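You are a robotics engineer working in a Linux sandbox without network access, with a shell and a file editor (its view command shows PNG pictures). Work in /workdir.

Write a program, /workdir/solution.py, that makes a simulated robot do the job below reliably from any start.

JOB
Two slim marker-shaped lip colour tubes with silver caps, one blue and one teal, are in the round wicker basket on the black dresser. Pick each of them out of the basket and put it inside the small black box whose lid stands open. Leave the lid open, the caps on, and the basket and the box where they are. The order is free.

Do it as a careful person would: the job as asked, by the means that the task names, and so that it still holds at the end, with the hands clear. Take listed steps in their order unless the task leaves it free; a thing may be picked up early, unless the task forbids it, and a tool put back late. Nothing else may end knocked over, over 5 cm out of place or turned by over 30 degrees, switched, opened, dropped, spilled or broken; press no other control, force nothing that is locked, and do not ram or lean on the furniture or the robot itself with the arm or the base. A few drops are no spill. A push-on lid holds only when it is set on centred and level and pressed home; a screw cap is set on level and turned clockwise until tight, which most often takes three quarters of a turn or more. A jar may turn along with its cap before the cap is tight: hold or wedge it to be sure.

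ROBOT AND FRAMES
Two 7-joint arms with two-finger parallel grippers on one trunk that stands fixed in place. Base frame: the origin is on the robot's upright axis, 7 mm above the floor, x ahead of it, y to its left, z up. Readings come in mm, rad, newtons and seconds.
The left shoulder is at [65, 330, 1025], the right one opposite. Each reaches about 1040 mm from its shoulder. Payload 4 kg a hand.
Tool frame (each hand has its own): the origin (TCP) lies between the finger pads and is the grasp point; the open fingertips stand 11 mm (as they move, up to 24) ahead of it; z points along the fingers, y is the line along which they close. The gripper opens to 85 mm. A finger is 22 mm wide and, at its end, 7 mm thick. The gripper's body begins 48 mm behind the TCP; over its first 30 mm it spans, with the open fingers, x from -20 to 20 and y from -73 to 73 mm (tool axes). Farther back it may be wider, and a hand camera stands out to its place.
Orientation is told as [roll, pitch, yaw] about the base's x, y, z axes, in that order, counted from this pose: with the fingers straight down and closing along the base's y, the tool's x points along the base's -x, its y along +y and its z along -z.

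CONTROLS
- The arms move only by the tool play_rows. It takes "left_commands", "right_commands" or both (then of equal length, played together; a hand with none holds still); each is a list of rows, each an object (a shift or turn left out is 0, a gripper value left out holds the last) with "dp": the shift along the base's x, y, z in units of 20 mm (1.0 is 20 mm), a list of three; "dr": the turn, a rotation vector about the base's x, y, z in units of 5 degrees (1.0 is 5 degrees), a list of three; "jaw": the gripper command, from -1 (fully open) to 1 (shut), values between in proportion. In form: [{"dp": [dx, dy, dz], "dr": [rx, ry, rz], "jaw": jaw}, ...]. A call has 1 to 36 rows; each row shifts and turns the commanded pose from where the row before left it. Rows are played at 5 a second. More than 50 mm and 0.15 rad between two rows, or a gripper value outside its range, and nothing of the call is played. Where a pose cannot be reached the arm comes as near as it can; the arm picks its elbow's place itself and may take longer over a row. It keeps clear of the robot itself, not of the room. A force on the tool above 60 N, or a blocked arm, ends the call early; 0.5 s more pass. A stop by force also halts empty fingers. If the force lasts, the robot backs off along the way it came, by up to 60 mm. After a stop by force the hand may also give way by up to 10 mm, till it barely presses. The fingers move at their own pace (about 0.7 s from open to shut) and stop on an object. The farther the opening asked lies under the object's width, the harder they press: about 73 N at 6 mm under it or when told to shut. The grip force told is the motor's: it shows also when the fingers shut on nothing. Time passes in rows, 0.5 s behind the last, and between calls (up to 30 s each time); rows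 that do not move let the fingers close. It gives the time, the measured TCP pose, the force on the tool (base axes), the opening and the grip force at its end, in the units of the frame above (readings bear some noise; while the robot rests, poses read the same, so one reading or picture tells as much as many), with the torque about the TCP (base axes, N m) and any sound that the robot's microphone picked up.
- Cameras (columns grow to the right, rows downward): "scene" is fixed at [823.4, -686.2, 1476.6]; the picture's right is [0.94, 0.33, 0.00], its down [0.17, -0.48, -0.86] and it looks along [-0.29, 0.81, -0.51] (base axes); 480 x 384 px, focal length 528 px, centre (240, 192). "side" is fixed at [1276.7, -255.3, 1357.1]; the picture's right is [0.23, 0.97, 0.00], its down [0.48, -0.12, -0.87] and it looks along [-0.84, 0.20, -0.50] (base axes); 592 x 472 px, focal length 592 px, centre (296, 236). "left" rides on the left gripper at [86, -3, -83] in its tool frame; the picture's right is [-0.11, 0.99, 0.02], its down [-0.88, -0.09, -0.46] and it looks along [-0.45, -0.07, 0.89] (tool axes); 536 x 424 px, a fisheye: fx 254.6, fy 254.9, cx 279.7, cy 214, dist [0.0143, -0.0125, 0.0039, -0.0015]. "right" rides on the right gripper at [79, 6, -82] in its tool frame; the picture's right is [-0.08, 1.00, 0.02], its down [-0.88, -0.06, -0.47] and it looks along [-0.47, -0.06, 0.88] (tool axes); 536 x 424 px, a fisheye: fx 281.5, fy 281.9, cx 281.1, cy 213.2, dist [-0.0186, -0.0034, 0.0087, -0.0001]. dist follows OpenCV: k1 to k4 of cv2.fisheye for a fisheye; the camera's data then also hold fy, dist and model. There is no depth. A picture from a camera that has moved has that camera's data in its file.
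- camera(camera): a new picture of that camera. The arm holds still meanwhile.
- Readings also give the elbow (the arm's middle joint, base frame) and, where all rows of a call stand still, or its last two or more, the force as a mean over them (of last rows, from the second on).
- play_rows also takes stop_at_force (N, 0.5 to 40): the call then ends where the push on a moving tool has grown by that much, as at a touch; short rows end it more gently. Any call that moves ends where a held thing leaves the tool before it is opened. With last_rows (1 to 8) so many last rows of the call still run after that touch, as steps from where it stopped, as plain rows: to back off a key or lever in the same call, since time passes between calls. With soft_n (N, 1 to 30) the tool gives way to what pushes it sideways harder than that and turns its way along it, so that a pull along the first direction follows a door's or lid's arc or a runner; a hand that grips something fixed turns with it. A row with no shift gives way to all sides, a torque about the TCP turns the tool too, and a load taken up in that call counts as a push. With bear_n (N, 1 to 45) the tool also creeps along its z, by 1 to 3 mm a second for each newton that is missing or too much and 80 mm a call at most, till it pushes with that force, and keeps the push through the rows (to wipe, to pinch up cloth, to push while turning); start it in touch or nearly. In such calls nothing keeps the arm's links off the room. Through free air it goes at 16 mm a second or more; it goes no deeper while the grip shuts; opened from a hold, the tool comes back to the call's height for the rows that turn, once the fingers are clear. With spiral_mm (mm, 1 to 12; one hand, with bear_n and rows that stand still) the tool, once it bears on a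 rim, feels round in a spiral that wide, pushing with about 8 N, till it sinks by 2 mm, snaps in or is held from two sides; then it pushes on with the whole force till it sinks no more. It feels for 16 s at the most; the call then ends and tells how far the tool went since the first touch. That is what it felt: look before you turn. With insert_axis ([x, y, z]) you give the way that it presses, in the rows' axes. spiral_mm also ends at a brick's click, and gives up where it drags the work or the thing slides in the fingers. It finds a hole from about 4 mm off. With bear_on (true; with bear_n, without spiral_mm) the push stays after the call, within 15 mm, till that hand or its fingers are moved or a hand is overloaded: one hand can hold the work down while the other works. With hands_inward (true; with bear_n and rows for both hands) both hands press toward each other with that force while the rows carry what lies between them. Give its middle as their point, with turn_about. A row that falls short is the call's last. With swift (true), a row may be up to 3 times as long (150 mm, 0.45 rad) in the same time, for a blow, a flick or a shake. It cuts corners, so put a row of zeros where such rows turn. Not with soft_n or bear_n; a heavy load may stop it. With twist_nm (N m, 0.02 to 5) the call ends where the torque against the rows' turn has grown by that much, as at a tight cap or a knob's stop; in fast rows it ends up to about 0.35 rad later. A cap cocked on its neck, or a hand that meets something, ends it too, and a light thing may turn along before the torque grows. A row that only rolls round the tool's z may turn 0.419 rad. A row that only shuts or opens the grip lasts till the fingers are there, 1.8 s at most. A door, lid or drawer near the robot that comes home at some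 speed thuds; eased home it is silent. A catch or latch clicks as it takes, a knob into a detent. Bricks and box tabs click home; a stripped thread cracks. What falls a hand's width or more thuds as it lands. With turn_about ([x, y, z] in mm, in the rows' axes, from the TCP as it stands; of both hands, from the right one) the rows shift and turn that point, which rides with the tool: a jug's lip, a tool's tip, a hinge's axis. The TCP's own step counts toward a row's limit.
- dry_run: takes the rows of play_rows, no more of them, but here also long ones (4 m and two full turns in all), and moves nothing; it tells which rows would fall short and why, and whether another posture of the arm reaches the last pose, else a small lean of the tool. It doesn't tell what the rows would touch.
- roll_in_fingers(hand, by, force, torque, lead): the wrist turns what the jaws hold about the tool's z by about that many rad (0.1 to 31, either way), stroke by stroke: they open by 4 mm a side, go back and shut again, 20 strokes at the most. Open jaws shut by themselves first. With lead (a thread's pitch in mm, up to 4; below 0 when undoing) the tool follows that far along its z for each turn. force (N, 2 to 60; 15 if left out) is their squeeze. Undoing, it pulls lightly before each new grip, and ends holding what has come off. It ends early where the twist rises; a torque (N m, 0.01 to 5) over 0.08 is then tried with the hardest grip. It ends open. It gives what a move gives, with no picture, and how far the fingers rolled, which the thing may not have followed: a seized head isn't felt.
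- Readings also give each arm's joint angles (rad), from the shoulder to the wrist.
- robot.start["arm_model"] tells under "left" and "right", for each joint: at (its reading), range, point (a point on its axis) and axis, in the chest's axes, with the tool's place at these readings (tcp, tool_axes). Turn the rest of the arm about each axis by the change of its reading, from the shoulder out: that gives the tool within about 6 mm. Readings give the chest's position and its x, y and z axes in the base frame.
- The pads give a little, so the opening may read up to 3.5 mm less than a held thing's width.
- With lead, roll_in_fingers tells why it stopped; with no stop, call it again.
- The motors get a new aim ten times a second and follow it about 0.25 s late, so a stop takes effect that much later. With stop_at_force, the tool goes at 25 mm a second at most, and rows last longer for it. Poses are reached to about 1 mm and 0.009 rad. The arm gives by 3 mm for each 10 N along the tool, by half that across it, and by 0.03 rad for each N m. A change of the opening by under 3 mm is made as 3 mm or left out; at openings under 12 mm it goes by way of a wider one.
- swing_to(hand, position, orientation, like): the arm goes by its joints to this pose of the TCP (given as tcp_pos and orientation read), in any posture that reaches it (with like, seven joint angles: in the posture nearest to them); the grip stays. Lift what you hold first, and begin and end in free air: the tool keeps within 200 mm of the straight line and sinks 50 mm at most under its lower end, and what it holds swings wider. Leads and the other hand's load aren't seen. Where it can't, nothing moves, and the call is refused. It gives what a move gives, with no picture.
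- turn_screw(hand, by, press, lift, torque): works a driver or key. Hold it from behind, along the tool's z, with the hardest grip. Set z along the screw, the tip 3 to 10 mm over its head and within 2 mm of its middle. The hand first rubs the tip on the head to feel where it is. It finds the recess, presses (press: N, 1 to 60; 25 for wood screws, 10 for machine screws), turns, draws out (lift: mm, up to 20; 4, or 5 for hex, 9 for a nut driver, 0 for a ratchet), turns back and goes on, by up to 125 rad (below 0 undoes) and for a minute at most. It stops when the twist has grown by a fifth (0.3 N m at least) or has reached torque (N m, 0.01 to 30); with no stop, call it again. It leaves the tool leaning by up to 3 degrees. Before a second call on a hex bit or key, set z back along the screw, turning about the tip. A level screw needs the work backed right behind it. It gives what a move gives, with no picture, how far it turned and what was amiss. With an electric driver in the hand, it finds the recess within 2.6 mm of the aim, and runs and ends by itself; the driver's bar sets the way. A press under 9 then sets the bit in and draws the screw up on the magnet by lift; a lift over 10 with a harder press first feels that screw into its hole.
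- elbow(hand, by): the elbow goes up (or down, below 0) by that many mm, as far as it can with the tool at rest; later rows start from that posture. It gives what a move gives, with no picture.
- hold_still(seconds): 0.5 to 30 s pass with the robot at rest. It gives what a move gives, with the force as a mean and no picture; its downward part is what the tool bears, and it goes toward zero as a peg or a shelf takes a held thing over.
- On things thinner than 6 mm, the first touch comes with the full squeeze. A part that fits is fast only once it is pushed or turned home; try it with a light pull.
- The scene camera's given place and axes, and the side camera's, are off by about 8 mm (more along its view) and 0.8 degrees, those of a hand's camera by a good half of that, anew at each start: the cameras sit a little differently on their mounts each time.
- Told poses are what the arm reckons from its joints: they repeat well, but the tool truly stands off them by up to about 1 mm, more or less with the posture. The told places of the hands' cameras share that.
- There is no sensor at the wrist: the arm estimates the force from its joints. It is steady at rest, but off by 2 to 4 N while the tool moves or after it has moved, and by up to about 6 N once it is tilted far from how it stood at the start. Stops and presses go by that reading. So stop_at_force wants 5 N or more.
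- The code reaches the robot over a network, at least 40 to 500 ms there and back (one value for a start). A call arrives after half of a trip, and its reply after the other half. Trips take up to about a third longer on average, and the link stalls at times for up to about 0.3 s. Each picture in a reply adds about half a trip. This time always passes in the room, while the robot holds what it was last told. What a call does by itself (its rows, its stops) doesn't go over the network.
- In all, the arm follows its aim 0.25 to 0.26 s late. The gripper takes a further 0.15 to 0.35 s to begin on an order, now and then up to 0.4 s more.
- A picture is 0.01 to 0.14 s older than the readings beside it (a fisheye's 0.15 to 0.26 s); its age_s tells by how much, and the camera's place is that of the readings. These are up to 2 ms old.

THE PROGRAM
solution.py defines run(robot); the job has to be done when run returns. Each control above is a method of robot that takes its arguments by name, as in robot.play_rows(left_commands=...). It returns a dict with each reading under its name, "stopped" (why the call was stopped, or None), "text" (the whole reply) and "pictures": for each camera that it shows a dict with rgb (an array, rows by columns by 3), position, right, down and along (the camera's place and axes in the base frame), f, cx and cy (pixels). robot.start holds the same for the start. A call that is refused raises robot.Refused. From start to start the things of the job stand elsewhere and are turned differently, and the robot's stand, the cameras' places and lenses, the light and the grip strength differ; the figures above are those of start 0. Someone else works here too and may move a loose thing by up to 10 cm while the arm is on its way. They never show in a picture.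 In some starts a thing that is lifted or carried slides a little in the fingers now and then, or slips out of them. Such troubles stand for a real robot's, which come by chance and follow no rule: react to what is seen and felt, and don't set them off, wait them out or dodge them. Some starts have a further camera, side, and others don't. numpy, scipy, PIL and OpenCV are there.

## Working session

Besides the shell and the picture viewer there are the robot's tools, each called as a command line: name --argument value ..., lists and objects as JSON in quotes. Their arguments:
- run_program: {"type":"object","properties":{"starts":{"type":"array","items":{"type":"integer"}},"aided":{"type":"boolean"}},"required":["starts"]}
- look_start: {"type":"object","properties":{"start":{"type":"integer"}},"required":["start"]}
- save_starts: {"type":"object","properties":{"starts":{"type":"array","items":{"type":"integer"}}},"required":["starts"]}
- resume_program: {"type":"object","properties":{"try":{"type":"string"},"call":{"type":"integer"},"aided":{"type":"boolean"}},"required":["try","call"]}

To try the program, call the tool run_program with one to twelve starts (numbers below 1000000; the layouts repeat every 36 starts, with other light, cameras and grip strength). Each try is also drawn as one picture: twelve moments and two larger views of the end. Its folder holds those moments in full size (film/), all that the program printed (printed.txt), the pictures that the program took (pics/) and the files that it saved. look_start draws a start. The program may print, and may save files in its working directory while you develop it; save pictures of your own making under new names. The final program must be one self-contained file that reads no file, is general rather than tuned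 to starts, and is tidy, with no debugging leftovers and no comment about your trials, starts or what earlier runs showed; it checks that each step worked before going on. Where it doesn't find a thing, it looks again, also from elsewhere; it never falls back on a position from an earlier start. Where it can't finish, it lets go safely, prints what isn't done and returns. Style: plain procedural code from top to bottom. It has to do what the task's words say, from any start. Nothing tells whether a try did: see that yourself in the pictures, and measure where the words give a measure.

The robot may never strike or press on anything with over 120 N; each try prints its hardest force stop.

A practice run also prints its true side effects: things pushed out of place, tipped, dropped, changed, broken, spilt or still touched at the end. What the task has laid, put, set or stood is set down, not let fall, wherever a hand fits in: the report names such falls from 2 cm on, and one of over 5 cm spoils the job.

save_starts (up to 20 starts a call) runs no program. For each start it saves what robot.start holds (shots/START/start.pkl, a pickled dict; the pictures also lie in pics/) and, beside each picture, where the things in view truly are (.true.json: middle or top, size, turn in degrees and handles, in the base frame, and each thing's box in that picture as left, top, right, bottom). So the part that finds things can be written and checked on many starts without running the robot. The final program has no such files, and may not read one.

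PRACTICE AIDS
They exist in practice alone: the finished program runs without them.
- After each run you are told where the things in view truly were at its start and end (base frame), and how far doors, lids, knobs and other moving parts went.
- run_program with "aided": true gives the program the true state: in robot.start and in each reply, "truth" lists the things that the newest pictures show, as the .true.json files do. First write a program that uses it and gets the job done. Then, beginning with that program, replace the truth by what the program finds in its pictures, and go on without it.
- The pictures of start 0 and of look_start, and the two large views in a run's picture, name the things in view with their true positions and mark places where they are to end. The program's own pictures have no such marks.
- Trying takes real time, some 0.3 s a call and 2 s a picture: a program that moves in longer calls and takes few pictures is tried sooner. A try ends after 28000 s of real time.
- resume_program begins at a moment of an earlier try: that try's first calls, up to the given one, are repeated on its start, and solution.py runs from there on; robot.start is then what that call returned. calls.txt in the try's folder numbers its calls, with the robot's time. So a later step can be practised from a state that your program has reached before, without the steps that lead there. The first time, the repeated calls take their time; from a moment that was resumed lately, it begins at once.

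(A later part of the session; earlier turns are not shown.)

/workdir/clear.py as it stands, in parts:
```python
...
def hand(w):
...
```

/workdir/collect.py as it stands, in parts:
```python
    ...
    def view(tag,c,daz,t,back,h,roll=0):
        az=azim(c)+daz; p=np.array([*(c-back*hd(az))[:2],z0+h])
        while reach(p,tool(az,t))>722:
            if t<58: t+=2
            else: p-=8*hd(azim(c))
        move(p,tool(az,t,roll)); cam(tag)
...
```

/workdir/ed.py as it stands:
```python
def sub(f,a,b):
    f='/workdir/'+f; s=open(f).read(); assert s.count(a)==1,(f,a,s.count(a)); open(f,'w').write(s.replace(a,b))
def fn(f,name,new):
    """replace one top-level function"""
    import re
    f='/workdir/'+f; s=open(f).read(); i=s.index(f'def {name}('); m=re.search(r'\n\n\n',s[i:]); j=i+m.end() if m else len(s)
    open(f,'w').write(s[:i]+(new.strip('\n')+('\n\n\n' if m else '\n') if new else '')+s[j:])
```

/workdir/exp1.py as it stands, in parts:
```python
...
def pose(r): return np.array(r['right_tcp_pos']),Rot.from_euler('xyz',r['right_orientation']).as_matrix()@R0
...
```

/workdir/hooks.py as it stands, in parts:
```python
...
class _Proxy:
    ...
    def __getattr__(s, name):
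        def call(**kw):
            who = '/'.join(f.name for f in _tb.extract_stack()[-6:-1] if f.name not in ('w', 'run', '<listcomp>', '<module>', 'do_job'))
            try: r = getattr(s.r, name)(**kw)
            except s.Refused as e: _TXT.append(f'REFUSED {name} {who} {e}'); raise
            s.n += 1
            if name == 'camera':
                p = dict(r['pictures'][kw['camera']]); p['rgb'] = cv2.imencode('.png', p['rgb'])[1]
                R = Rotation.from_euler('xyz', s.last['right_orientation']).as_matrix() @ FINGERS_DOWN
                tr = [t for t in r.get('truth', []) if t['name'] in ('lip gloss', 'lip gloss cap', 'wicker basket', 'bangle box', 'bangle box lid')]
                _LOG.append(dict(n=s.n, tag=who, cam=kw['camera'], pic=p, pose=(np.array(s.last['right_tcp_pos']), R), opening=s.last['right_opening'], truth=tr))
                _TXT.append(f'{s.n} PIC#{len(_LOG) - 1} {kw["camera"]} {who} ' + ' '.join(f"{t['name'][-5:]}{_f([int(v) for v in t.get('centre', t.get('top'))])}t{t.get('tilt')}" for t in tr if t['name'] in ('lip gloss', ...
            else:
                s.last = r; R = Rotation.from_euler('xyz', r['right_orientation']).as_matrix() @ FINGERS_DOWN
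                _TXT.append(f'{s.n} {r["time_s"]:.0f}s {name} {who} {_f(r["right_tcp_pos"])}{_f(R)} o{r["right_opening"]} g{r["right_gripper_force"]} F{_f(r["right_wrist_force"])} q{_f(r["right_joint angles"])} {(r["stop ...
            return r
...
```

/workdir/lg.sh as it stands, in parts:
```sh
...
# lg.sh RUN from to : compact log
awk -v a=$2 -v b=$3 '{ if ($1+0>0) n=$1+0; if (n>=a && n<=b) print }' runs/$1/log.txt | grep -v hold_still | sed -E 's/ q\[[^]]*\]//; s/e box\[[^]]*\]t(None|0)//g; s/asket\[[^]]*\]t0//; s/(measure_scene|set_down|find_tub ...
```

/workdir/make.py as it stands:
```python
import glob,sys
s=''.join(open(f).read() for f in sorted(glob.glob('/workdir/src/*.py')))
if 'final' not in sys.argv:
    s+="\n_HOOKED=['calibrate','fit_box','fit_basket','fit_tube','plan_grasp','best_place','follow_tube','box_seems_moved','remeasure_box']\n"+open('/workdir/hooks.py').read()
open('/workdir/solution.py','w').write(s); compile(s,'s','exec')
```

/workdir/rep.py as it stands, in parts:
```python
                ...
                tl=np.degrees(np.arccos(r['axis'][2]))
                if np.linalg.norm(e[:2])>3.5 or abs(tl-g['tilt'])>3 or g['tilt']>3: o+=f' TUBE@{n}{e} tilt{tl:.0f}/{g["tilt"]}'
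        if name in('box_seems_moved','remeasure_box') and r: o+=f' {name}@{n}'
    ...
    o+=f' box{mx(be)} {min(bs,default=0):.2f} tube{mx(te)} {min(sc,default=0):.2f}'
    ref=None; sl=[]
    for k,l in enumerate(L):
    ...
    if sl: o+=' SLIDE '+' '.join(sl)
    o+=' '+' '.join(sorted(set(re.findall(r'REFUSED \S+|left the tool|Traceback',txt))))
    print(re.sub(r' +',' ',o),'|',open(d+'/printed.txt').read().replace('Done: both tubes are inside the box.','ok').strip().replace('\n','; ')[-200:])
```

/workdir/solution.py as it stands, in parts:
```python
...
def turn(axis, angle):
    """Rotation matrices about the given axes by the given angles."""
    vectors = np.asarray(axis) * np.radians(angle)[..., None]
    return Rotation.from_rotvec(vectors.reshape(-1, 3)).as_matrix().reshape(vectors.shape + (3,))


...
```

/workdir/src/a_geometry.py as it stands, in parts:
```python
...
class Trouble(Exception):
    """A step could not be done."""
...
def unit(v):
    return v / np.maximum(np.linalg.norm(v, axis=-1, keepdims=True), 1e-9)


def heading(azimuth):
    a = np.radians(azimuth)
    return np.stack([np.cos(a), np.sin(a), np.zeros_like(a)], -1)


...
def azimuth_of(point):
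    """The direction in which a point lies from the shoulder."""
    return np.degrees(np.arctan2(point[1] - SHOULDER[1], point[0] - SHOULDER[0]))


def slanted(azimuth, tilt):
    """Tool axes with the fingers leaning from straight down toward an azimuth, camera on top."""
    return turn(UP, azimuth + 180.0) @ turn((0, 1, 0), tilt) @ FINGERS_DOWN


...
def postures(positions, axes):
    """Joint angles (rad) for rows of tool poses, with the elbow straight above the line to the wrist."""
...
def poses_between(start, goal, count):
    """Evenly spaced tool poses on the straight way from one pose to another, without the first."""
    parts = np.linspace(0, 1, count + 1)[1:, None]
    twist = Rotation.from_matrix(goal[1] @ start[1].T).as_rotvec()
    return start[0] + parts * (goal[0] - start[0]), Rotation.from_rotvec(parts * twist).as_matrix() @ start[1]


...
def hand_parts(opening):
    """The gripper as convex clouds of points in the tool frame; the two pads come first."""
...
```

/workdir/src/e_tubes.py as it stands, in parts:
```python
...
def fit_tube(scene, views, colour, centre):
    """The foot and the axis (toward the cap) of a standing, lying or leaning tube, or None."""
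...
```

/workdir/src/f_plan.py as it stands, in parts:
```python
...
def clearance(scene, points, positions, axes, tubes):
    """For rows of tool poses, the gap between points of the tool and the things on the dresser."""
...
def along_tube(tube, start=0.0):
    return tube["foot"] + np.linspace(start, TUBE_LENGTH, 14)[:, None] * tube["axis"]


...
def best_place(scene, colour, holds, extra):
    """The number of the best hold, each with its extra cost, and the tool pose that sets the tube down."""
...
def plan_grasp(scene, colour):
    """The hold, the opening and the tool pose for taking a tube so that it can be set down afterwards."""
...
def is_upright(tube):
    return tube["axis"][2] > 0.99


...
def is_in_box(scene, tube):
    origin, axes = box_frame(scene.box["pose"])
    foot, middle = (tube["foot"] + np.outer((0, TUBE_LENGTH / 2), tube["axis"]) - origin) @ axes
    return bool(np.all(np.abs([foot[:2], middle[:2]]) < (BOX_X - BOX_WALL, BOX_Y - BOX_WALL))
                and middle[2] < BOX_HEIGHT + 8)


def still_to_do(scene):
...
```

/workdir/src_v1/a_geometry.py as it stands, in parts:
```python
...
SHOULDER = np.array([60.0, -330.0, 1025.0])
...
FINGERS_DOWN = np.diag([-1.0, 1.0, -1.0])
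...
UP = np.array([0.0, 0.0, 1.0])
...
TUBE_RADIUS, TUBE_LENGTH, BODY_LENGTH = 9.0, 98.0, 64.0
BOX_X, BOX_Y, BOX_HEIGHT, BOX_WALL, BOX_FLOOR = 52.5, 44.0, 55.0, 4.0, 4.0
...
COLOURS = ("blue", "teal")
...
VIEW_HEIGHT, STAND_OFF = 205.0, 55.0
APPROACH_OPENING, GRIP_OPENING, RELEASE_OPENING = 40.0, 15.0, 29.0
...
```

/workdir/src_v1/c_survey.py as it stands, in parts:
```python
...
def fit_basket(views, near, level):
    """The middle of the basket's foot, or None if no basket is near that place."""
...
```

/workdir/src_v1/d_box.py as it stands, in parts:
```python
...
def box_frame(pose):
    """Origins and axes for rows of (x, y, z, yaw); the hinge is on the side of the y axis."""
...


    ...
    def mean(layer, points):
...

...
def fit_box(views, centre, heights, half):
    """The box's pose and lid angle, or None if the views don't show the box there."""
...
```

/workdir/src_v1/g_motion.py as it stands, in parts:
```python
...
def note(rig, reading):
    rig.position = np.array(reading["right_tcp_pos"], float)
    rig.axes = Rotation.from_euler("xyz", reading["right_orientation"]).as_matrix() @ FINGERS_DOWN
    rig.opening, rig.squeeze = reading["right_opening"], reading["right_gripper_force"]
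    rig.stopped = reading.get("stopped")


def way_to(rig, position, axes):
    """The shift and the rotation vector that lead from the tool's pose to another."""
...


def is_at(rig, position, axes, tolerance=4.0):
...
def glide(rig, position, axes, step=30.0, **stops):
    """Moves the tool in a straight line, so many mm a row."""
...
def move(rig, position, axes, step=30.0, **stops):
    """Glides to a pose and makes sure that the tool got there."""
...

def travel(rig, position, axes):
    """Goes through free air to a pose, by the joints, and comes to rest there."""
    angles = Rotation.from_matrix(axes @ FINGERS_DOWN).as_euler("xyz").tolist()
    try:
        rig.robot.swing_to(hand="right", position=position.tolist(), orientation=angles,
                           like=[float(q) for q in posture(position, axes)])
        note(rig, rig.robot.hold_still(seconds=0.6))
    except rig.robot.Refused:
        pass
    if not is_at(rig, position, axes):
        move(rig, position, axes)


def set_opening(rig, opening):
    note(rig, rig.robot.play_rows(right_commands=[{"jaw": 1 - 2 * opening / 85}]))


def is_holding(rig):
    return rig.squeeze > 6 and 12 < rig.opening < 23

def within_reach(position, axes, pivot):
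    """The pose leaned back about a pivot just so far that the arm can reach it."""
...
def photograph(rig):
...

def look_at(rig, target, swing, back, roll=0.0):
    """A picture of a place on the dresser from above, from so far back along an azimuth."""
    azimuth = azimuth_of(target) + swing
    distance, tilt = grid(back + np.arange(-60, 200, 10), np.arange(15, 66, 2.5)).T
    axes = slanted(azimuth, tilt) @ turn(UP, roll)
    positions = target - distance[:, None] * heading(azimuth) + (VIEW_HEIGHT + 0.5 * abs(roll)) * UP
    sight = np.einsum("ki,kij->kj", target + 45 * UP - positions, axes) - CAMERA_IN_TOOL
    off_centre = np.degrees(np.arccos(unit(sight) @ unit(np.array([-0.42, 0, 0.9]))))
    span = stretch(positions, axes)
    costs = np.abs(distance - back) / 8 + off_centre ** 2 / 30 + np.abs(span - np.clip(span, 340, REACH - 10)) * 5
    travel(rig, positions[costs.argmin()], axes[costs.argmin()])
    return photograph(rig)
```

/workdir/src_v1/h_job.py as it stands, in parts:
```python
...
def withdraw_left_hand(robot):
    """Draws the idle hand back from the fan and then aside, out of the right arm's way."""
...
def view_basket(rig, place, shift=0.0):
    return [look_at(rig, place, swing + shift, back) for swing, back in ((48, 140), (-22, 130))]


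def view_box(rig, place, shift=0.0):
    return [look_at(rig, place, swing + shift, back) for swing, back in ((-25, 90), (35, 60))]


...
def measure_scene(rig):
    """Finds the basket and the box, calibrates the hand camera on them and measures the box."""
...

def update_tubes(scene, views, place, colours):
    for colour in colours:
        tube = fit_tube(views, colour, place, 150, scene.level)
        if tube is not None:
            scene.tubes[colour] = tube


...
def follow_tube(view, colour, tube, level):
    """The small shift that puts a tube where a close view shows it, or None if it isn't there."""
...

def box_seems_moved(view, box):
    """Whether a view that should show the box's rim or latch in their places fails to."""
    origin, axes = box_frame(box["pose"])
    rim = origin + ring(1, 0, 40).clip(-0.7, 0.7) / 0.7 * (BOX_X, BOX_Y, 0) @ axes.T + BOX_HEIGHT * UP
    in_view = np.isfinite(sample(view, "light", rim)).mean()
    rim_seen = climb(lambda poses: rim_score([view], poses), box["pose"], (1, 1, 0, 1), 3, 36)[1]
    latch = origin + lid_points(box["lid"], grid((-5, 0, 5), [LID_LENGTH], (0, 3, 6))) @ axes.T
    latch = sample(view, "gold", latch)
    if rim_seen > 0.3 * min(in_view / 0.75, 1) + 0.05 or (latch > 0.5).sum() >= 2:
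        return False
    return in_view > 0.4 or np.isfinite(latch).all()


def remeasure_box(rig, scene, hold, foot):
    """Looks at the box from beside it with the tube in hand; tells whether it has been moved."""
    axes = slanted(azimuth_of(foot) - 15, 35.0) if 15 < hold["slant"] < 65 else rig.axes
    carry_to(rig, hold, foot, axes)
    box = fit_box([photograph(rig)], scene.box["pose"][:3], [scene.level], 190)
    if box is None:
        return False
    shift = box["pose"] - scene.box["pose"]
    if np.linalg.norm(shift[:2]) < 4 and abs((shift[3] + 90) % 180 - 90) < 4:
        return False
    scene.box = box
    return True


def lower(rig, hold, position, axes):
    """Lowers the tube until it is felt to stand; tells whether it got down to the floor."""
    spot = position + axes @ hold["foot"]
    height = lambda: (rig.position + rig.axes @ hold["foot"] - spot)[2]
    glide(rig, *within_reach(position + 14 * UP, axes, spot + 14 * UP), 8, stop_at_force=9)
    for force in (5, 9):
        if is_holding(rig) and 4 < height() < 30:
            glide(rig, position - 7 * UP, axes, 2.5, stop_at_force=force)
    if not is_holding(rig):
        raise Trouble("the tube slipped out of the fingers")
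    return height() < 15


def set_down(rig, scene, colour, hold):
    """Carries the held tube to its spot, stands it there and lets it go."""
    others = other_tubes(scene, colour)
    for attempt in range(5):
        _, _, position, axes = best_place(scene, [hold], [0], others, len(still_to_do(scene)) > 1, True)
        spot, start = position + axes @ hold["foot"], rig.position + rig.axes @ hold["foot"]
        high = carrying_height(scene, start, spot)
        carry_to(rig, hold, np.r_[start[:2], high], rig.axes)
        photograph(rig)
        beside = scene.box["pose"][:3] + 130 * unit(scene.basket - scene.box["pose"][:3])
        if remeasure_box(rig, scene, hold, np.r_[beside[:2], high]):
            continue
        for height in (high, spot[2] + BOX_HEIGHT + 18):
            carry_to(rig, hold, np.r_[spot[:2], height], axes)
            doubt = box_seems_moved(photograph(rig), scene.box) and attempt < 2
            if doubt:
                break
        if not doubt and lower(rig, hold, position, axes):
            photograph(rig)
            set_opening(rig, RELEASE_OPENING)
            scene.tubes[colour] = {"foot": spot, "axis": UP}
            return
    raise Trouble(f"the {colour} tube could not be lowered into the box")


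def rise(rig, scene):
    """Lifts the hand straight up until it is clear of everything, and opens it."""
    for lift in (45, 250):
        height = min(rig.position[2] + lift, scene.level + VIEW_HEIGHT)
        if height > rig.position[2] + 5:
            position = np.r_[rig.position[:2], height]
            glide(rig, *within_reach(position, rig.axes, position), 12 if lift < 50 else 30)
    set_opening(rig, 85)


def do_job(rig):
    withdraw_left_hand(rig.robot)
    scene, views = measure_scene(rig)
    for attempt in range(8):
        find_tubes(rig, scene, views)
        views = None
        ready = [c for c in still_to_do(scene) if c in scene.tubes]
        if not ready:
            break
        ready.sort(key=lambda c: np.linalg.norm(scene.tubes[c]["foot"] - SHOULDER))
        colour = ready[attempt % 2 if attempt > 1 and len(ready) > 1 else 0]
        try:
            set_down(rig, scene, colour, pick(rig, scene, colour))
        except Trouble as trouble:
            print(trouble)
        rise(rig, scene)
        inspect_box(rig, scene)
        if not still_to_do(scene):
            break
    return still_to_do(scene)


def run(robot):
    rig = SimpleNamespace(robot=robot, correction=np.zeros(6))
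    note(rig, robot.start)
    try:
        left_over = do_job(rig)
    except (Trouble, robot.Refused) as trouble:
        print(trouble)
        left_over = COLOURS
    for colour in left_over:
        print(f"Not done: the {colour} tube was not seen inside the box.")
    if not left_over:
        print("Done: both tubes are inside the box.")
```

```bash
cd /workdir && python3 - <<'E'
from ed import *
G='src/g_motion.py'; J='src/h_job.py'
sub(G,'''    rig.stopped = reading.get("stopped")''','''    rig.joints, rig.stopped = reading["right_joint angles"], reading.get("stopped")''')
fn(G,'posture','''
def swing(rig, position, axes):
    """Goes by the joints to a pose with the elbow up, or else in a straight line."""
    angles = Rotation.from_matrix(axes @ FINGERS_DOWN).as_euler("xyz")
    try:
        note(rig, rig.robot.swing_to(hand="right", position=position.tolist(), orientation=angles.tolist(),
                                     like=postures(position[None], axes[None])[0].tolist()))
    except rig.robot.Refused:
        glide(rig, position, axes)
    if rig.stopped:
        raise Trouble(rig.stopped)
''')
fn(G,'travel','''
def travel(rig, position, axes):
    """Goes through free air to a pose in short swings; if the wrist has to turn over, it does so higher up."""
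    shift, twist = way_to(rig, position, axes)
    count = int(max(np.linalg.norm(shift) / 120, np.linalg.norm(twist) / 22)) + 1
    way = poses_between((rig.position, rig.axes), (position, axes), count)
    if np.abs(np.diff(np.vstack([rig.joints, postures(*way)]), axis=0)).max() < 1.6:
        for point, turned in zip(*way):
            swing(rig, *within_reach(point, turned, point))
    else:
        up_and_back = 100 * UP - 60 * heading(azimuth_of(position))
        start, goal = rig.position + up_and_back, position + up_and_back
        glide(rig, *within_reach(start, rig.axes, start))
        swing(rig, *within_reach(goal, axes, goal))
        swing(rig, position, axes)
    note(rig, rig.robot.hold_still(seconds=0.6))
    if not is_at(rig, position, axes):
        move(rig, position, axes)
''')
sub(G,'''def look_at(rig, target, swing, back, roll=0.0):
    """A picture of a place on the dresser from above, from so far back along an azimuth."""
    azimuth = azimuth_of(target) + swing''','''def look_at(rig, target, angle, back, roll=0.0):
    """A picture of a place on the dresser from above, from so far back at an angle to the arm's direction."""
    azimuth = azimuth_of(target) + angle''')
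s=open(J).read().replace('swing + shift, back) for swing, back','angle + shift, back) for angle, back')
s=s[:s.index('def update_tubes')]+'''def measure_tubes(rig, scene, views, place):
    """Looks for the tubes whose places aren't known; one that has fallen over gets a further view."""
    missing = [colour for colour in COLOURS if colour not in scene.tubes]
    for colour in missing:
        tube = fit_tube(scene, views, colour, place)
        if tube is not None:
            scene.tubes[colour] = tube
    for colour in missing:
        tube = scene.tubes.get(colour)
        if tube is not None and not is_upright(tube):
            middle = np.r_[along_tube(tube).mean(0)[:2], scene.level]
            scene.tubes[colour] = fit_tube(scene, views + [look_at(rig, middle, 12, 50)], colour, middle) or tube


def find_tubes(rig, scene, views, shift):
    """Measures the tubes that aren't in the box: first in the basket, then all along the way to the box."""
    for colour in still_to_do(scene):
        scene.tubes.pop(colour, None)
    box = scene.box["pose"][:3]
    between = (scene.basket + box) / 2
    behind = between + 110 * heading(azimuth_of(box) + 20)
    for place, angle in ((None, shift), (between, 0), (None, 24), (box, -15), (behind, 10), (2 * box - between, 0)):
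        views = views or view_basket(rig, scene.basket if place is None else place, angle)
        if place is None:
            basket = fit_basket(views, scene.basket, scene.level)
            place = scene.basket = scene.basket if basket is None else basket
        measure_tubes(rig, scene, views, place)
        if len(scene.tubes) == len(COLOURS):
            return
        views = None


def update_box(scene, box):
    """Takes over a new measurement of the box; the tubes in it have gone along."""
    (old_origin, old_axes), (origin, axes) = box_frame(scene.box["pose"]), box_frame(box["pose"])
    change = axes @ old_axes.T
    for colour, tube in scene.tubes.items():
        if is_in_box(scene, tube):
            scene.tubes[colour] = {"foot": origin + change @ (tube["foot"] - old_origin), "axis": change @ tube["axis"]}
    scene.box = box


def inspect_box(rig, scene):
    """Measures the box anew, and checks that the tubes put into it are there."""
    placed_tubes = [colour for colour in COLOURS if colour not in still_to_do(scene)]
    views = view_box(rig, scene.box["pose"][:3])
    update_box(scene, fit_box(views, scene.box["pose"][:3], [scene.level], 190) or scene.box)
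    for colour in placed_tubes:
        tube = follow_tube(views, colour, scene.tubes.pop(colour), 0.4)
        if tube is not None:
            scene.tubes[colour] = tube
    measure_tubes(rig, scene, views, scene.box["pose"][:3])


# ---------------------------------------------------------------- taking and setting down

def pick(rig, scene, colour):
    """Grips a tube; returns how it lies in the hand."""
    hold, opening, position, axes = plan_grasp(scene, colour)
    ready = position - STAND_OFF * axes[:, 2]
    travel(rig, *within_reach(np.r_[ready[:2], scene.level + VIEW_HEIGHT], axes, ready + 60 * UP))
    set_opening(rig, opening)
    move(rig, *within_reach(ready, axes, ready), 10, stop_at_force=16)
    tube = follow_tube([photograph(rig)], colour, scene.tubes[colour], 0.25)
    if tube is None:
        raise Trouble(f"the {colour} tube is no longer where it was")
    position = position + tube["foot"] - scene.tubes[colour]["foot"]
    on_ground = position[2] < scene.level + 36
    move(rig, position + 6 * on_ground * UP, axes, 10, stop_at_force=14)
    if follow_tube([photograph(rig)], colour, tube, 0.25) is None:
        raise Trouble(f"the {colour} tube is not between the fingers")
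    if on_ground:
        glide(rig, position - 7 * UP, axes, 2, stop_at_force=7)
        if rig.stopped:
            glide(rig, rig.position + 3 * UP, rig.axes)
    set_opening(rig, GRIP_OPENING)
    if not is_holding(rig):
        raise Trouble(f"the fingers missed the {colour} tube")
    del scene.tubes[colour]
    photograph(rig)
    return dict(hold, foot=(tube["foot"] - rig.position) @ rig.axes * (1, 0, 1))


def carry_to(rig, hold, position, axes, height):
    """Brings the tool with the held tube to a height over a pose."""
    position = np.r_[position[:2], height]
    position, axes = within_reach(position, axes, position + axes @ hold["foot"])
    if np.linalg.norm(way_to(rig, position, axes)[1]) > 70:
        travel(rig, position, axes)
    else:
        move(rig, position, axes, 22)
    if not is_holding(rig):
        raise Trouble("the tube slipped out of the fingers")


def carrying_height(scene, hold, stations):
    """The height of the tool at which the hand and the tube clear everything on a way over these poses."""
    legs = [poses_between(start, goal, 12) for start, goal in zip(stations, stations[1:])]
    positions, axes = [np.concatenate(part) for part in zip(*legs)]
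    points = np.vstack(hand_parts(2 * TUBE_RADIUS) + [along_tube(hold)])
    for height in scene.level + np.arange(VIEW_HEIGHT, 300, 6):
        positions[:, 2] = height
        if clearance(scene, points, positions, axes, scene.tubes.values()).min() > 26:
            break
    return height


'''+s[s.index('def box_seems_moved'):s.index('def remeasure_box')]+'''def lookout(rig, scene, hold):
    """A tool pose on the way from the basket at which the camera sees the box past the held tube."""
    point = scene.box["pose"][:3] + 130 * unit(scene.basket - scene.box["pose"][:3])
    return point, slanted(azimuth_of(point) - 15, 35.0)


def remeasure_box(rig, scene):
    """Looks at the box from where the hand is; tells whether it has been moved."""
    box = fit_box([photograph(rig)], scene.box["pose"][:3], [scene.level], 190)
    if box is None:
        return False
    shift = box["pose"] - scene.box["pose"]
    if np.linalg.norm(shift[:2]) < 4 and abs((shift[3] + 90) % 180 - 90) < 4:
        return False
    update_box(scene, box)
    return True


'''+s[s.index('def lower'):s.index('def set_down')]+'''def set_down(rig, scene, colour, hold):
    """Carries the held tube to the box, sets it on the floor there and lets it go."""
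    for attempt in range(5):
        _, position, axes = best_place(scene, colour, [hold], [0])
        stations = [(rig.position, rig.axes), lookout(rig, scene, hold)]
        high = carrying_height(scene, hold, stations + [(position, axes)])
        for station in stations:
            carry_to(rig, hold, *station, high)
        if remeasure_box(rig, scene):
            continue
        for height in (high, position[2] + BOX_HEIGHT + 18):
            carry_to(rig, hold, position, axes, height)
            doubt = box_seems_moved(photograph(rig), scene.box) and attempt < 2
            if doubt:
                break
        if not doubt and lower(rig, hold, position, axes):
            photograph(rig)
            set_opening(rig, NARROW_OPENING)
            scene.tubes[colour] = {"foot": position + axes @ hold["foot"], "axis": axes @ hold["axis"]}
            return
    raise Trouble(f"the {colour} tube could not be lowered into the box")


def put_back(rig, scene, hold, position, axes):
    """Sets the held tube down where it was taken, or else straight below, and lets it go."""
    stations = [(rig.position, rig.axes), (position, axes)]
    high = carrying_height(scene, hold, stations)
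    try:
        for station in stations:
            carry_to(rig, hold, *station, high)
    except Trouble:
        position, axes = np.r_[rig.position[:2], position[2]], rig.axes
    glide(rig, position - 5 * UP, axes, 8, stop_at_force=8)
    set_opening(rig, NARROW_OPENING)


def transfer(rig, scene, colour):
    """Moves one tube into the box."""
    hold = pick(rig, scene, colour)
    source = rig.position, rig.axes
    try:
        set_down(rig, scene, colour, hold)
    finally:
        if is_holding(rig):
            put_back(rig, scene, hold, *source)


'''+s[s.index('def rise'):s.index('def do_job')]+'''def do_job(rig):
    """Moves the tubes one by one until both are seen in the box; returns those that aren't."""
    withdraw_left_hand(rig.robot)
    scene, views = measure_scene(rig)
    failures = dict.fromkeys(COLOURS, 0)
    for _ in range(10):
        find_tubes(rig, scene, views, 8 * (sum(failures.values()) % 3))
        views = None
        ready = {c: scene.tubes[c] for c in still_to_do(scene) if c in scene.tubes}
        if not ready:
            break
        colour = min(ready, key=lambda c: (failures[c] // 2, not is_upright(ready[c]),
                                           np.linalg.norm(ready[c]["foot"] - SHOULDER)))
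        try:
            transfer(rig, scene, colour)
        except Trouble as trouble:
            print(f"Moving the {colour} tube failed: {trouble}")
            failures[colour] += 1
        rise(rig, scene)
        inspect_box(rig, scene)
        if not still_to_do(scene):
            break
    return still_to_do(scene)


'''+s[s.index('def run('):]
s=s.replace('''def view_box(rig, place, shift=0.0):
    return [look_at(rig, place, angle + shift, back)''','''def view_box(rig, place):
    return [look_at(rig, place, angle, back)''')
open(J,'w').write(s)
E
python3 t23.py '00[67]*'
```

```text
inbox 44 [0.69 0.69 0.7  0.74 0.74 0.75] [0.94 0.94 0.94 0.96 0.97 1.02]
empty 183 [-0.03 -0.03 -0.02 -0.02 -0.02 -0.02] [0.12 0.13 0.14 0.15 0.25 0.25]
ready 34 [0.29 0.33 0.37 0.38 0.38 0.38] [0.76 0.82 0.85 0.88 0.89 0.9 ]
ready_off 34 [-0.03 -0.03 -0.03 -0.02 -0.02 -0.01] [0.23 0.24 0.25 0.26 0.26 0.29]
near 34 [0.29 0.34 0.35 0.35 0.38 0.4 ] [0.62 0.65 0.66 0.7  0.71 0.73]
near_off 34 [-0.04 -0.04 -0.03 -0.02 -0.02 -0.02] [0.16 0.17 0.18 0.19 0.23 0.26]
```

```bash
cd /workdir && python3 - <<'E'
from ed import *
J='src/h_job.py'
s=open(J).read().replace('scene.tubes[colour], 0.25)','scene.tubes[colour], 0.2)').replace('colour, tube, 0.25)','colour, tube, 0.15)').replace('lookout(rig, scene, hold)','lookout(scene)')
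open(J,'w').write(s)
sub('make.py',"open('/workdir/solution.py'","if 'drop' in sys.argv: s+=open('/workdir/drop.py').read()\nopen('/workdir/solution.py'")
sub('hooks.py',"_tb.extract_stack()[-6:-1]","_tb.extract_stack()[-7:-1]")
open('drop.py','w').write('''
_set_down = set_down; _dropped = set()
def set_down(rig, scene, colour, hold):
    if colour not in _dropped and is_upright({'axis': rig.axes @ hold['axis']}):
        _dropped.add(colour); rng = np.random.default_rng(int(abs(rig.robot.start['right_tcp_pos'][0]) * 10 + scene.level) + len(_dropped))
        p = rig.position + rng.uniform(20, 70) * UP
        glide(rig, *within_reach(p, turn(heading(np.array(rng.uniform(0, 360))), 16.0) @ rig.axes, p))
        set_opening(rig, 30); glide(rig, *within_reach(p + 70 * UP, rig.axes, p + 70 * UP)); set_opening(rig, 15)
        raise Trouble('test drop')
    _set_down(rig, scene, colour, hold)
''')
s=open('rep.py').read()
s=s[:s.index("    ref=None; sl=[]")]+s[s.index("    o+=' '+' '.join(sorted(set"):]
s=s.replace("or g['tilt']>3: o+=f' TUBE@{n}{e} tilt","or g['tilt']>3: o+=f' T@{n}{e.round().astype(int)} t")
s=s.replace(".replace('\\n','; ')[-200:]",".replace('\\n','; ').replace('Moving the ','').replace(' tube failed','')[-300:]")
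open('rep.py','w').write(s)
E
sed -i 's/measure_scene|set_down|/measure_scene|transfer|set_down|/' lg.sh; python3 make.py drop && wc -l solution.py
```

```text
1240 solution.py
```

run_program --starts '[97,108,110,113]' --aided true

```text
start 97: the program ran to its end; ended at 515 s after 236 calls; force stops 0; side effects: scrunchie basket was pushed out of place; picture: runs/008_start97/film.png
truly, at the start (base frame, mm): lip gloss middle [676.0, 171.0, 911.0], turned -52.0 degrees; bangle box top [870.0, -98.0, 874.0], turned 130.0 degrees; lip gloss middle [707.0, 132.0, 911.0], turned -52.0 degrees; pedestal fan head middle [539.0, 398.0, 1177.0], turned to 0.2 degrees (shut 0.0, open -22.0); pedestal fan blades middle [539.0, 404.0, 1178.0], turned to -0.0 degrees (shut 0.0, open 360.0); lip gloss cap middle [676.0, 171.0, 956.0], turned -52.0 degrees; pedestal fan neck middle [541.0, 534.0, 1060.0], turned to 0.0 degrees (shut 0.0, open -75.0); pedestal fan speed switch middle [514.0, 503.0, 890.0], slid to 0.0 (shut 0.0, open 60.0); lip gloss cap middle [707.0, 132.0, 956.0], turned -52.0 degrees; wicker basket middle [691.0, 151.0, 918.0], turned -52.0 degrees; bangle box lid middle [813.0, -147.0, 961.0], turned to 110.0 degrees (shut 0.0, open 110.0)
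truly, at the end (base frame, mm): lip gloss middle [868.0, -81.0, 891.0], turned -113.0 degrees; bangle box top [867.0, -100.0, 874.0], turned 134.0 degrees; lip gloss middle [839.0, -98.0, 910.0], turned 116.0 degrees; bangle box lid middle [813.0, -151.0, 961.0], turned to 110.0 degrees (shut 0.0, open 110.0); lip gloss cap middle [839.0, -98.0, 955.0], turned 116.0 degrees; bangle box middle [867.0, -100.0, 898.0], turned 134.0 degrees; lip gloss cap middle [906.0, -102.0, 901.0], turned -113.0 degrees; talc bottle cap middle [985.0, -27.0, 991.0], turned -53.0 degrees; cold cream jar lid middle [1006.0, -151.0, 923.0], turned -41.0 degrees; talc bottle middle [985.0, -27.0, 931.0], turned -53.0 degrees; cold cream jar middle [1006.0, -151.0, 898.0], turned -41.0 degrees; lashes box middle [993.0, -253.0, 900.0], turned -28.0 degrees; perfume bottle cap middle [1076.0, -50.0, 990.0], turned -46.0 degrees; face wash tube middle [966.0, 65.0, 963.0], turned -39.0 degrees; perfume bottle cap middle [1103.0, -100.0, 986.0], turned -44.0 degrees; hair spray can cap middle [1115.0, -192.0, 1015.0], turned -47.0 degrees
truly, parts that move: pedestal fan head turns from 0 (shut) to -22 (open) degrees: 0.2 at the start, 0.2 to 0.2 on the way, 0.2 at the end; pedestal fan blades turns from 0 (shut) to 360 (open) degrees: -0 at the start, -0 to -0 on the way, -0 at the end; pedestal fan neck turns from 0 (shut) to -75 (open) degrees: 0 at the start, 0 to 0 on the way, 0 at the end; pedestal fan speed switch slides from 0 (shut) to 60 (open) mm: 0 at the start, 0 to 0 on the way, 0 at the end; bangle box lid turns from 0 (shut) to 110 (open) degrees: 110 at the start, 110 to 110 on the way, 110 at the end; body mist pump slides from 0 (shut) to 5 (open) mm: -0 at the start,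 -0 to -0 on the way, -0 at the end; dresser top left drawer slides from 0 (shut) to 340 (open) mm: 0 at the start, 0 to 0 on the way, 0 at the end
Moving the blue tube failed: test drop
Moving the teal tube failed: test drop
Done: both tubes are inside the box.

start 108: the program ran to its end; ended at 561 s after 273 calls; force stops 0; side effects: none; picture: runs/008_start108/film.png
truly, at the start (base frame, mm): lip gloss middle [640.0, 149.0, 904.0], turned -40.0 degrees; bangle box top [820.0, 15.0, 867.0], turned -121.0 degrees; lip gloss middle [678.0, 117.0, 904.0], turned -40.0 degrees; pedestal fan head middle [495.0, 369.0, 1170.0], turned to 0.2 degrees (shut 0.0, open -22.0); pedestal fan blades middle [495.0, 375.0, 1171.0], turned to -0.0 degrees (shut 0.0, open 360.0); pedestal fan swing knob middle [495.0, 530.0, 1277.0], slid to -0.0 (shut 0.0, open 12.0); pedestal fan neck middle [482.0, 504.0, 1053.0], turned to 0.0 degrees (shut 0.0, open -75.0); lip gloss cap middle [640.0, 149.0, 949.0], turned -40.0 degrees; lip gloss cap middle [678.0, 117.0, 949.0], turned -40.0 degrees
truly, at the end (base frame, mm): lip gloss middle [814.0, 4.0, 876.0], turned 123.0 degrees; bangle box top [820.0, 16.0, 867.0], turned -121.0 degrees; lip gloss middle [821.0, 53.0, 901.0], turned -132.0 degrees; lip gloss cap middle [803.0, 71.0, 937.0], turned -132.0 degrees; bangle box lid middle [882.0, -22.0, 956.0], turned to 106.6 degrees (shut 0.0, open 110.0); bangle box middle [820.0, 15.0, 891.0], turned -121.0 degrees; lip gloss cap middle [851.0, 29.0, 876.0], turned 123.0 degrees; face wash tube middle [946.0, 58.0, 956.0], turned -5.0 degrees; hair serum bottle cap middle [940.0, 160.0, 1035.0], turned -61.0 degrees; talc bottle cap middle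 [986.0, -4.0, 984.0], turned -47.0 degrees; wicker basket middle [660.0, 132.0, 911.0], turned -40.0 degrees; make-up pouch middle [826.0, 208.0, 938.0]; hair serum bottle middle [940.0, 160.0, 950.0], turned -61.0 degrees; talc bottle middle [986.0, -4.0, 924.0], turned -47.0 degrees; face wash tube cap middle [946.0, 58.0, 873.0], turned -5.0 degrees; body lotion bottle cap middle [1033.0, 87.0, 977.0], turned -44.0 degrees
truly, parts that move: pedestal fan head turns from 0 (shut) to -22 (open) degrees: 0.2 at the start, 0.2 to 0.2 on the way, 0.2 at the end; pedestal fan blades turns from 0 (shut) to 360 (open) degrees: -0 at the start, -0 to -0 on the way, -0 at the end; pedestal fan swing knob slides from 0 (shut) to 12 (open) mm: -0 at the start, -0 to -0 on the way, -0 at the end; pedestal fan neck turns from 0 (shut) to -75 (open) degrees: 0 at the start, 0 to 0 on the way, 0 at the end; bangle box lid turns from 0 (shut) to 110 (open) degrees: 106.3 at the start, 106.3 to 106.6 on the way, 106.6 at the end; body mist pump slides from 0 (shut) to 5 (open) mm: -0 at the start, -0 to -0 on the way, -0 at the end; pedestal fan speed switch slides from 0 (shut) to 60 (open) mm: 0 at the start, 0 to 0 on the way, 0 at the end
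Moving the blue tube failed: test drop
Moving the teal tube failed: test drop
Moving the blue tube failed: the fingers missed the blue tube
Done: both tubes are inside the box.

start 110: the program ran to its end; ended at 467 s after 233 calls; force stops 0; side effects: none; picture: runs/008_start110/film.png
truly, at the start (base frame, mm): lip gloss middle [515.0, -395.0, 920.0], turned -101.0 degrees; bangle box top [517.0, -615.0, 883.0], turned 179.0 degrees; lip gloss middle [506.0, -444.0, 920.0], turned -101.0 degrees; lip gloss cap middle [506.0, -444.0, 964.0], turned -101.0 degrees; lip gloss cap middle [515.0, -395.0, 964.0], turned -101.0 degrees; wicker basket middle [510.0, -420.0, 926.0], turned -101.0 degrees; bangle box lid middle [516.0, -682.0, 975.0], turned to 98.2 degrees (shut 0.0, open 110.0); pedestal fan head middle [583.0, -145.0, 1185.0], turned to 0.2 degrees (shut 0.0, open -22.0); bangle box middle [517.0, -615.0, 906.0], turned 179.0 degrees; pedestal fan blades middle [588.0, -142.0, 1187.0], turned to -0.0 degrees (shut 0.0, open 360.0); face wash tube middle [633.0, -647.0, 971.0], turned -113.0 degrees; make-up pouch middle [679.0, -532.0, 954.0]
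truly, at the end (base frame, mm): lip gloss middle [490.0, -616.0, 919.0], turned 5.0 degrees; bangle box top [517.0, -615.0, 883.0], turned 179.0 degrees; lip gloss middle [540.0, -616.0, 919.0], turned -110.0 degrees; lip gloss cap middle [490.0, -616.0, 963.0], turned 5.0 degrees; bangle box lid middle [516.0, -682.0, 975.0], turned to 98.3 degrees (shut 0.0, open 110.0); lip gloss cap middle [540.0, -616.0, 963.0], turned -110.0 degrees; bangle box middle [517.0, -615.0, 906.0], turned 179.0 degrees; talc bottle cap middle [596.0, -762.0, 1000.0], turned -99.0 degrees; face wash tube middle [633.0, -647.0, 971.0], turned -113.0 degrees; talc bottle middle [596.0, -762.0, 940.0], turned -99.0 degrees; hair serum bottle cap middle [704.0, -657.0, 1050.0], turned -98.0 degrees; wicker basket middle [510.0, -419.0, 926.0], turned -101.0 degrees; face wash tube cap middle [633.0, -647.0, 889.0], turned -113.0 degrees; make-up pouch middle [679.0, -532.0, 954.0]; hair serum bottle middle [704.0, -657.0, 965.0], turned -98.0 degrees; body lotion bottle cap middle [697.0, -742.0, 992.0], turned -95.0 degrees
truly, parts that move: bangle box lid turns from 0 (shut) to 110 (open) degrees: 98.2 at the start, 98.2 to 98.3 on the way, 98.3 at the end; pedestal fan head turns from 0 (shut) to -22 (open) degrees: 0.2 at the start, 0.2 to 0.2 on the way, 0.2 at the end; pedestal fan blades turns from 0 (shut) to 360 (open) degrees: -0 at the start, -0 to -0 on the way, -0 at the end; body mist pump slides from 0 (shut) to 5 (open) mm: -0 at the start, -0 to -0 on the way, -0 at the end; pedestal fan neck turns from 0 (shut) to -75 (open) degrees: 0 at the start, 0 to 0 on the way, 0 at the end; pedestal fan speed switch slides from 0 (shut) to 60 (open) mm: 0 at the start, 0 to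 0 on the way, 0 at the end; dresser top left drawer slides from 0 (shut) to 340 (open) mm: 0 at the start, 0 to 0 on the way, 0 at the end
Moving the teal tube failed: test drop
Moving the blue tube failed: test drop
Done: both tubes are inside the box.

start 113: the program ran to its end; ended at 414 s after 194 calls; force stops 0; side effects: none; picture: runs/008_start113/film.png
truly, at the start (base frame, mm): lip gloss middle [635.0, 145.0, 909.0], turned -46.0 degrees; bangle box top [832.0, -8.0, 872.0], turned 52.0 degrees; lip gloss middle [670.0, 109.0, 909.0], turned -46.0 degrees; pedestal fan head middle [499.0, 351.0, 1175.0], turned to 0.2 degrees (shut 0.0, open -22.0); pedestal fan blades middle [499.0, 357.0, 1177.0], turned to 0.0 degrees (shut 0.0, open 360.0); pedestal fan neck middle [487.0, 486.0, 1058.0], turned to 1.0 degrees (shut 0.0, open -75.0); lip gloss cap middle [635.0, 145.0, 954.0], turned -46.0 degrees; pedestal fan speed switch middle [464.0, 453.0, 889.0], slid to 0.0 (shut 0.0, open 60.0); lip gloss cap middle [670.0, 109.0, 954.0], turned -46.0 degrees; wicker basket middle [652.0, 127.0, 916.0], turned -46.0 degrees
truly, at the end (base frame, mm): lip gloss middle [826.0, -39.0, 908.0], turned -9.0 degrees; bangle box top [832.0, -8.0, 872.0], turned 52.0 degrees; lip gloss middle [846.0, 9.0, 908.0], turned 41.0 degrees; lip gloss cap middle [826.0, -39.0, 953.0], turned -9.0 degrees; lip gloss cap middle [846.0, 9.0, 953.0], turned 41.0 degrees; bangle box lid middle [775.0, 36.0, 962.0], turned to 104.6 degrees (shut 0.0, open 110.0); bangle box middle [832.0, -8.0, 896.0], turned 52.0 degrees; talc bottle cap middle [980.0, -33.0, 989.0], turned -48.0 degrees; face wash tube middle [939.0, 29.0, 961.0], turned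 -12.0 degrees; hair serum bottle cap middle [966.0, 102.0, 1040.0], turned -52.0 degrees; talc bottle middle [980.0, -33.0, 930.0], turned -48.0 degrees; face wash tube cap middle [939.0, 29.0, 879.0], turned -12.0 degrees; hair serum bottle middle [966.0, 102.0, 955.0], turned -52.0 degrees; body lotion bottle cap middle [1029.0, 57.0, 982.0], turned -45.0 degrees; cold cream jar lid middle [1012.0, -154.0, 921.0], turned -36.0 degrees; perfume bottle cap middle [1073.0, -48.0, 988.0], turned -41.0 degrees
truly, parts that move: pedestal fan head turns from 0 (shut) to -22 (open) degrees: 0.2 at the start, 0.2 to 0.2 on the way, 0.2 at the end; pedestal fan blades turns from 0 (shut) to 360 (open) degrees: 0 at the start, 0 to 0 on the way, 0 at the end; pedestal fan neck turns from 0 (shut) to -75 (open) degrees: 1 at the start, 1 to 1 on the way, 1 at the end; pedestal fan speed switch slides from 0 (shut) to 60 (open) mm: 0 at the start, 0 to 0 on the way, 0 at the end; bangle box lid turns from 0 (shut) to 110 (open) degrees: 102.6 at the start, 102.6 to 104.6 on the way, 104.6 at the end; body mist pump slides from 0 (shut) to 5 (open) mm: -0 at the start, -0 to -0 on the way, -0 at the end; dresser top left drawer slides from 0 (shut) to 340 (open) mm: 0 at the start, 0 to 0 on the way, 0 at the end
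Moving the blue tube failed: test drop
Done: both tubes are inside the box.
```

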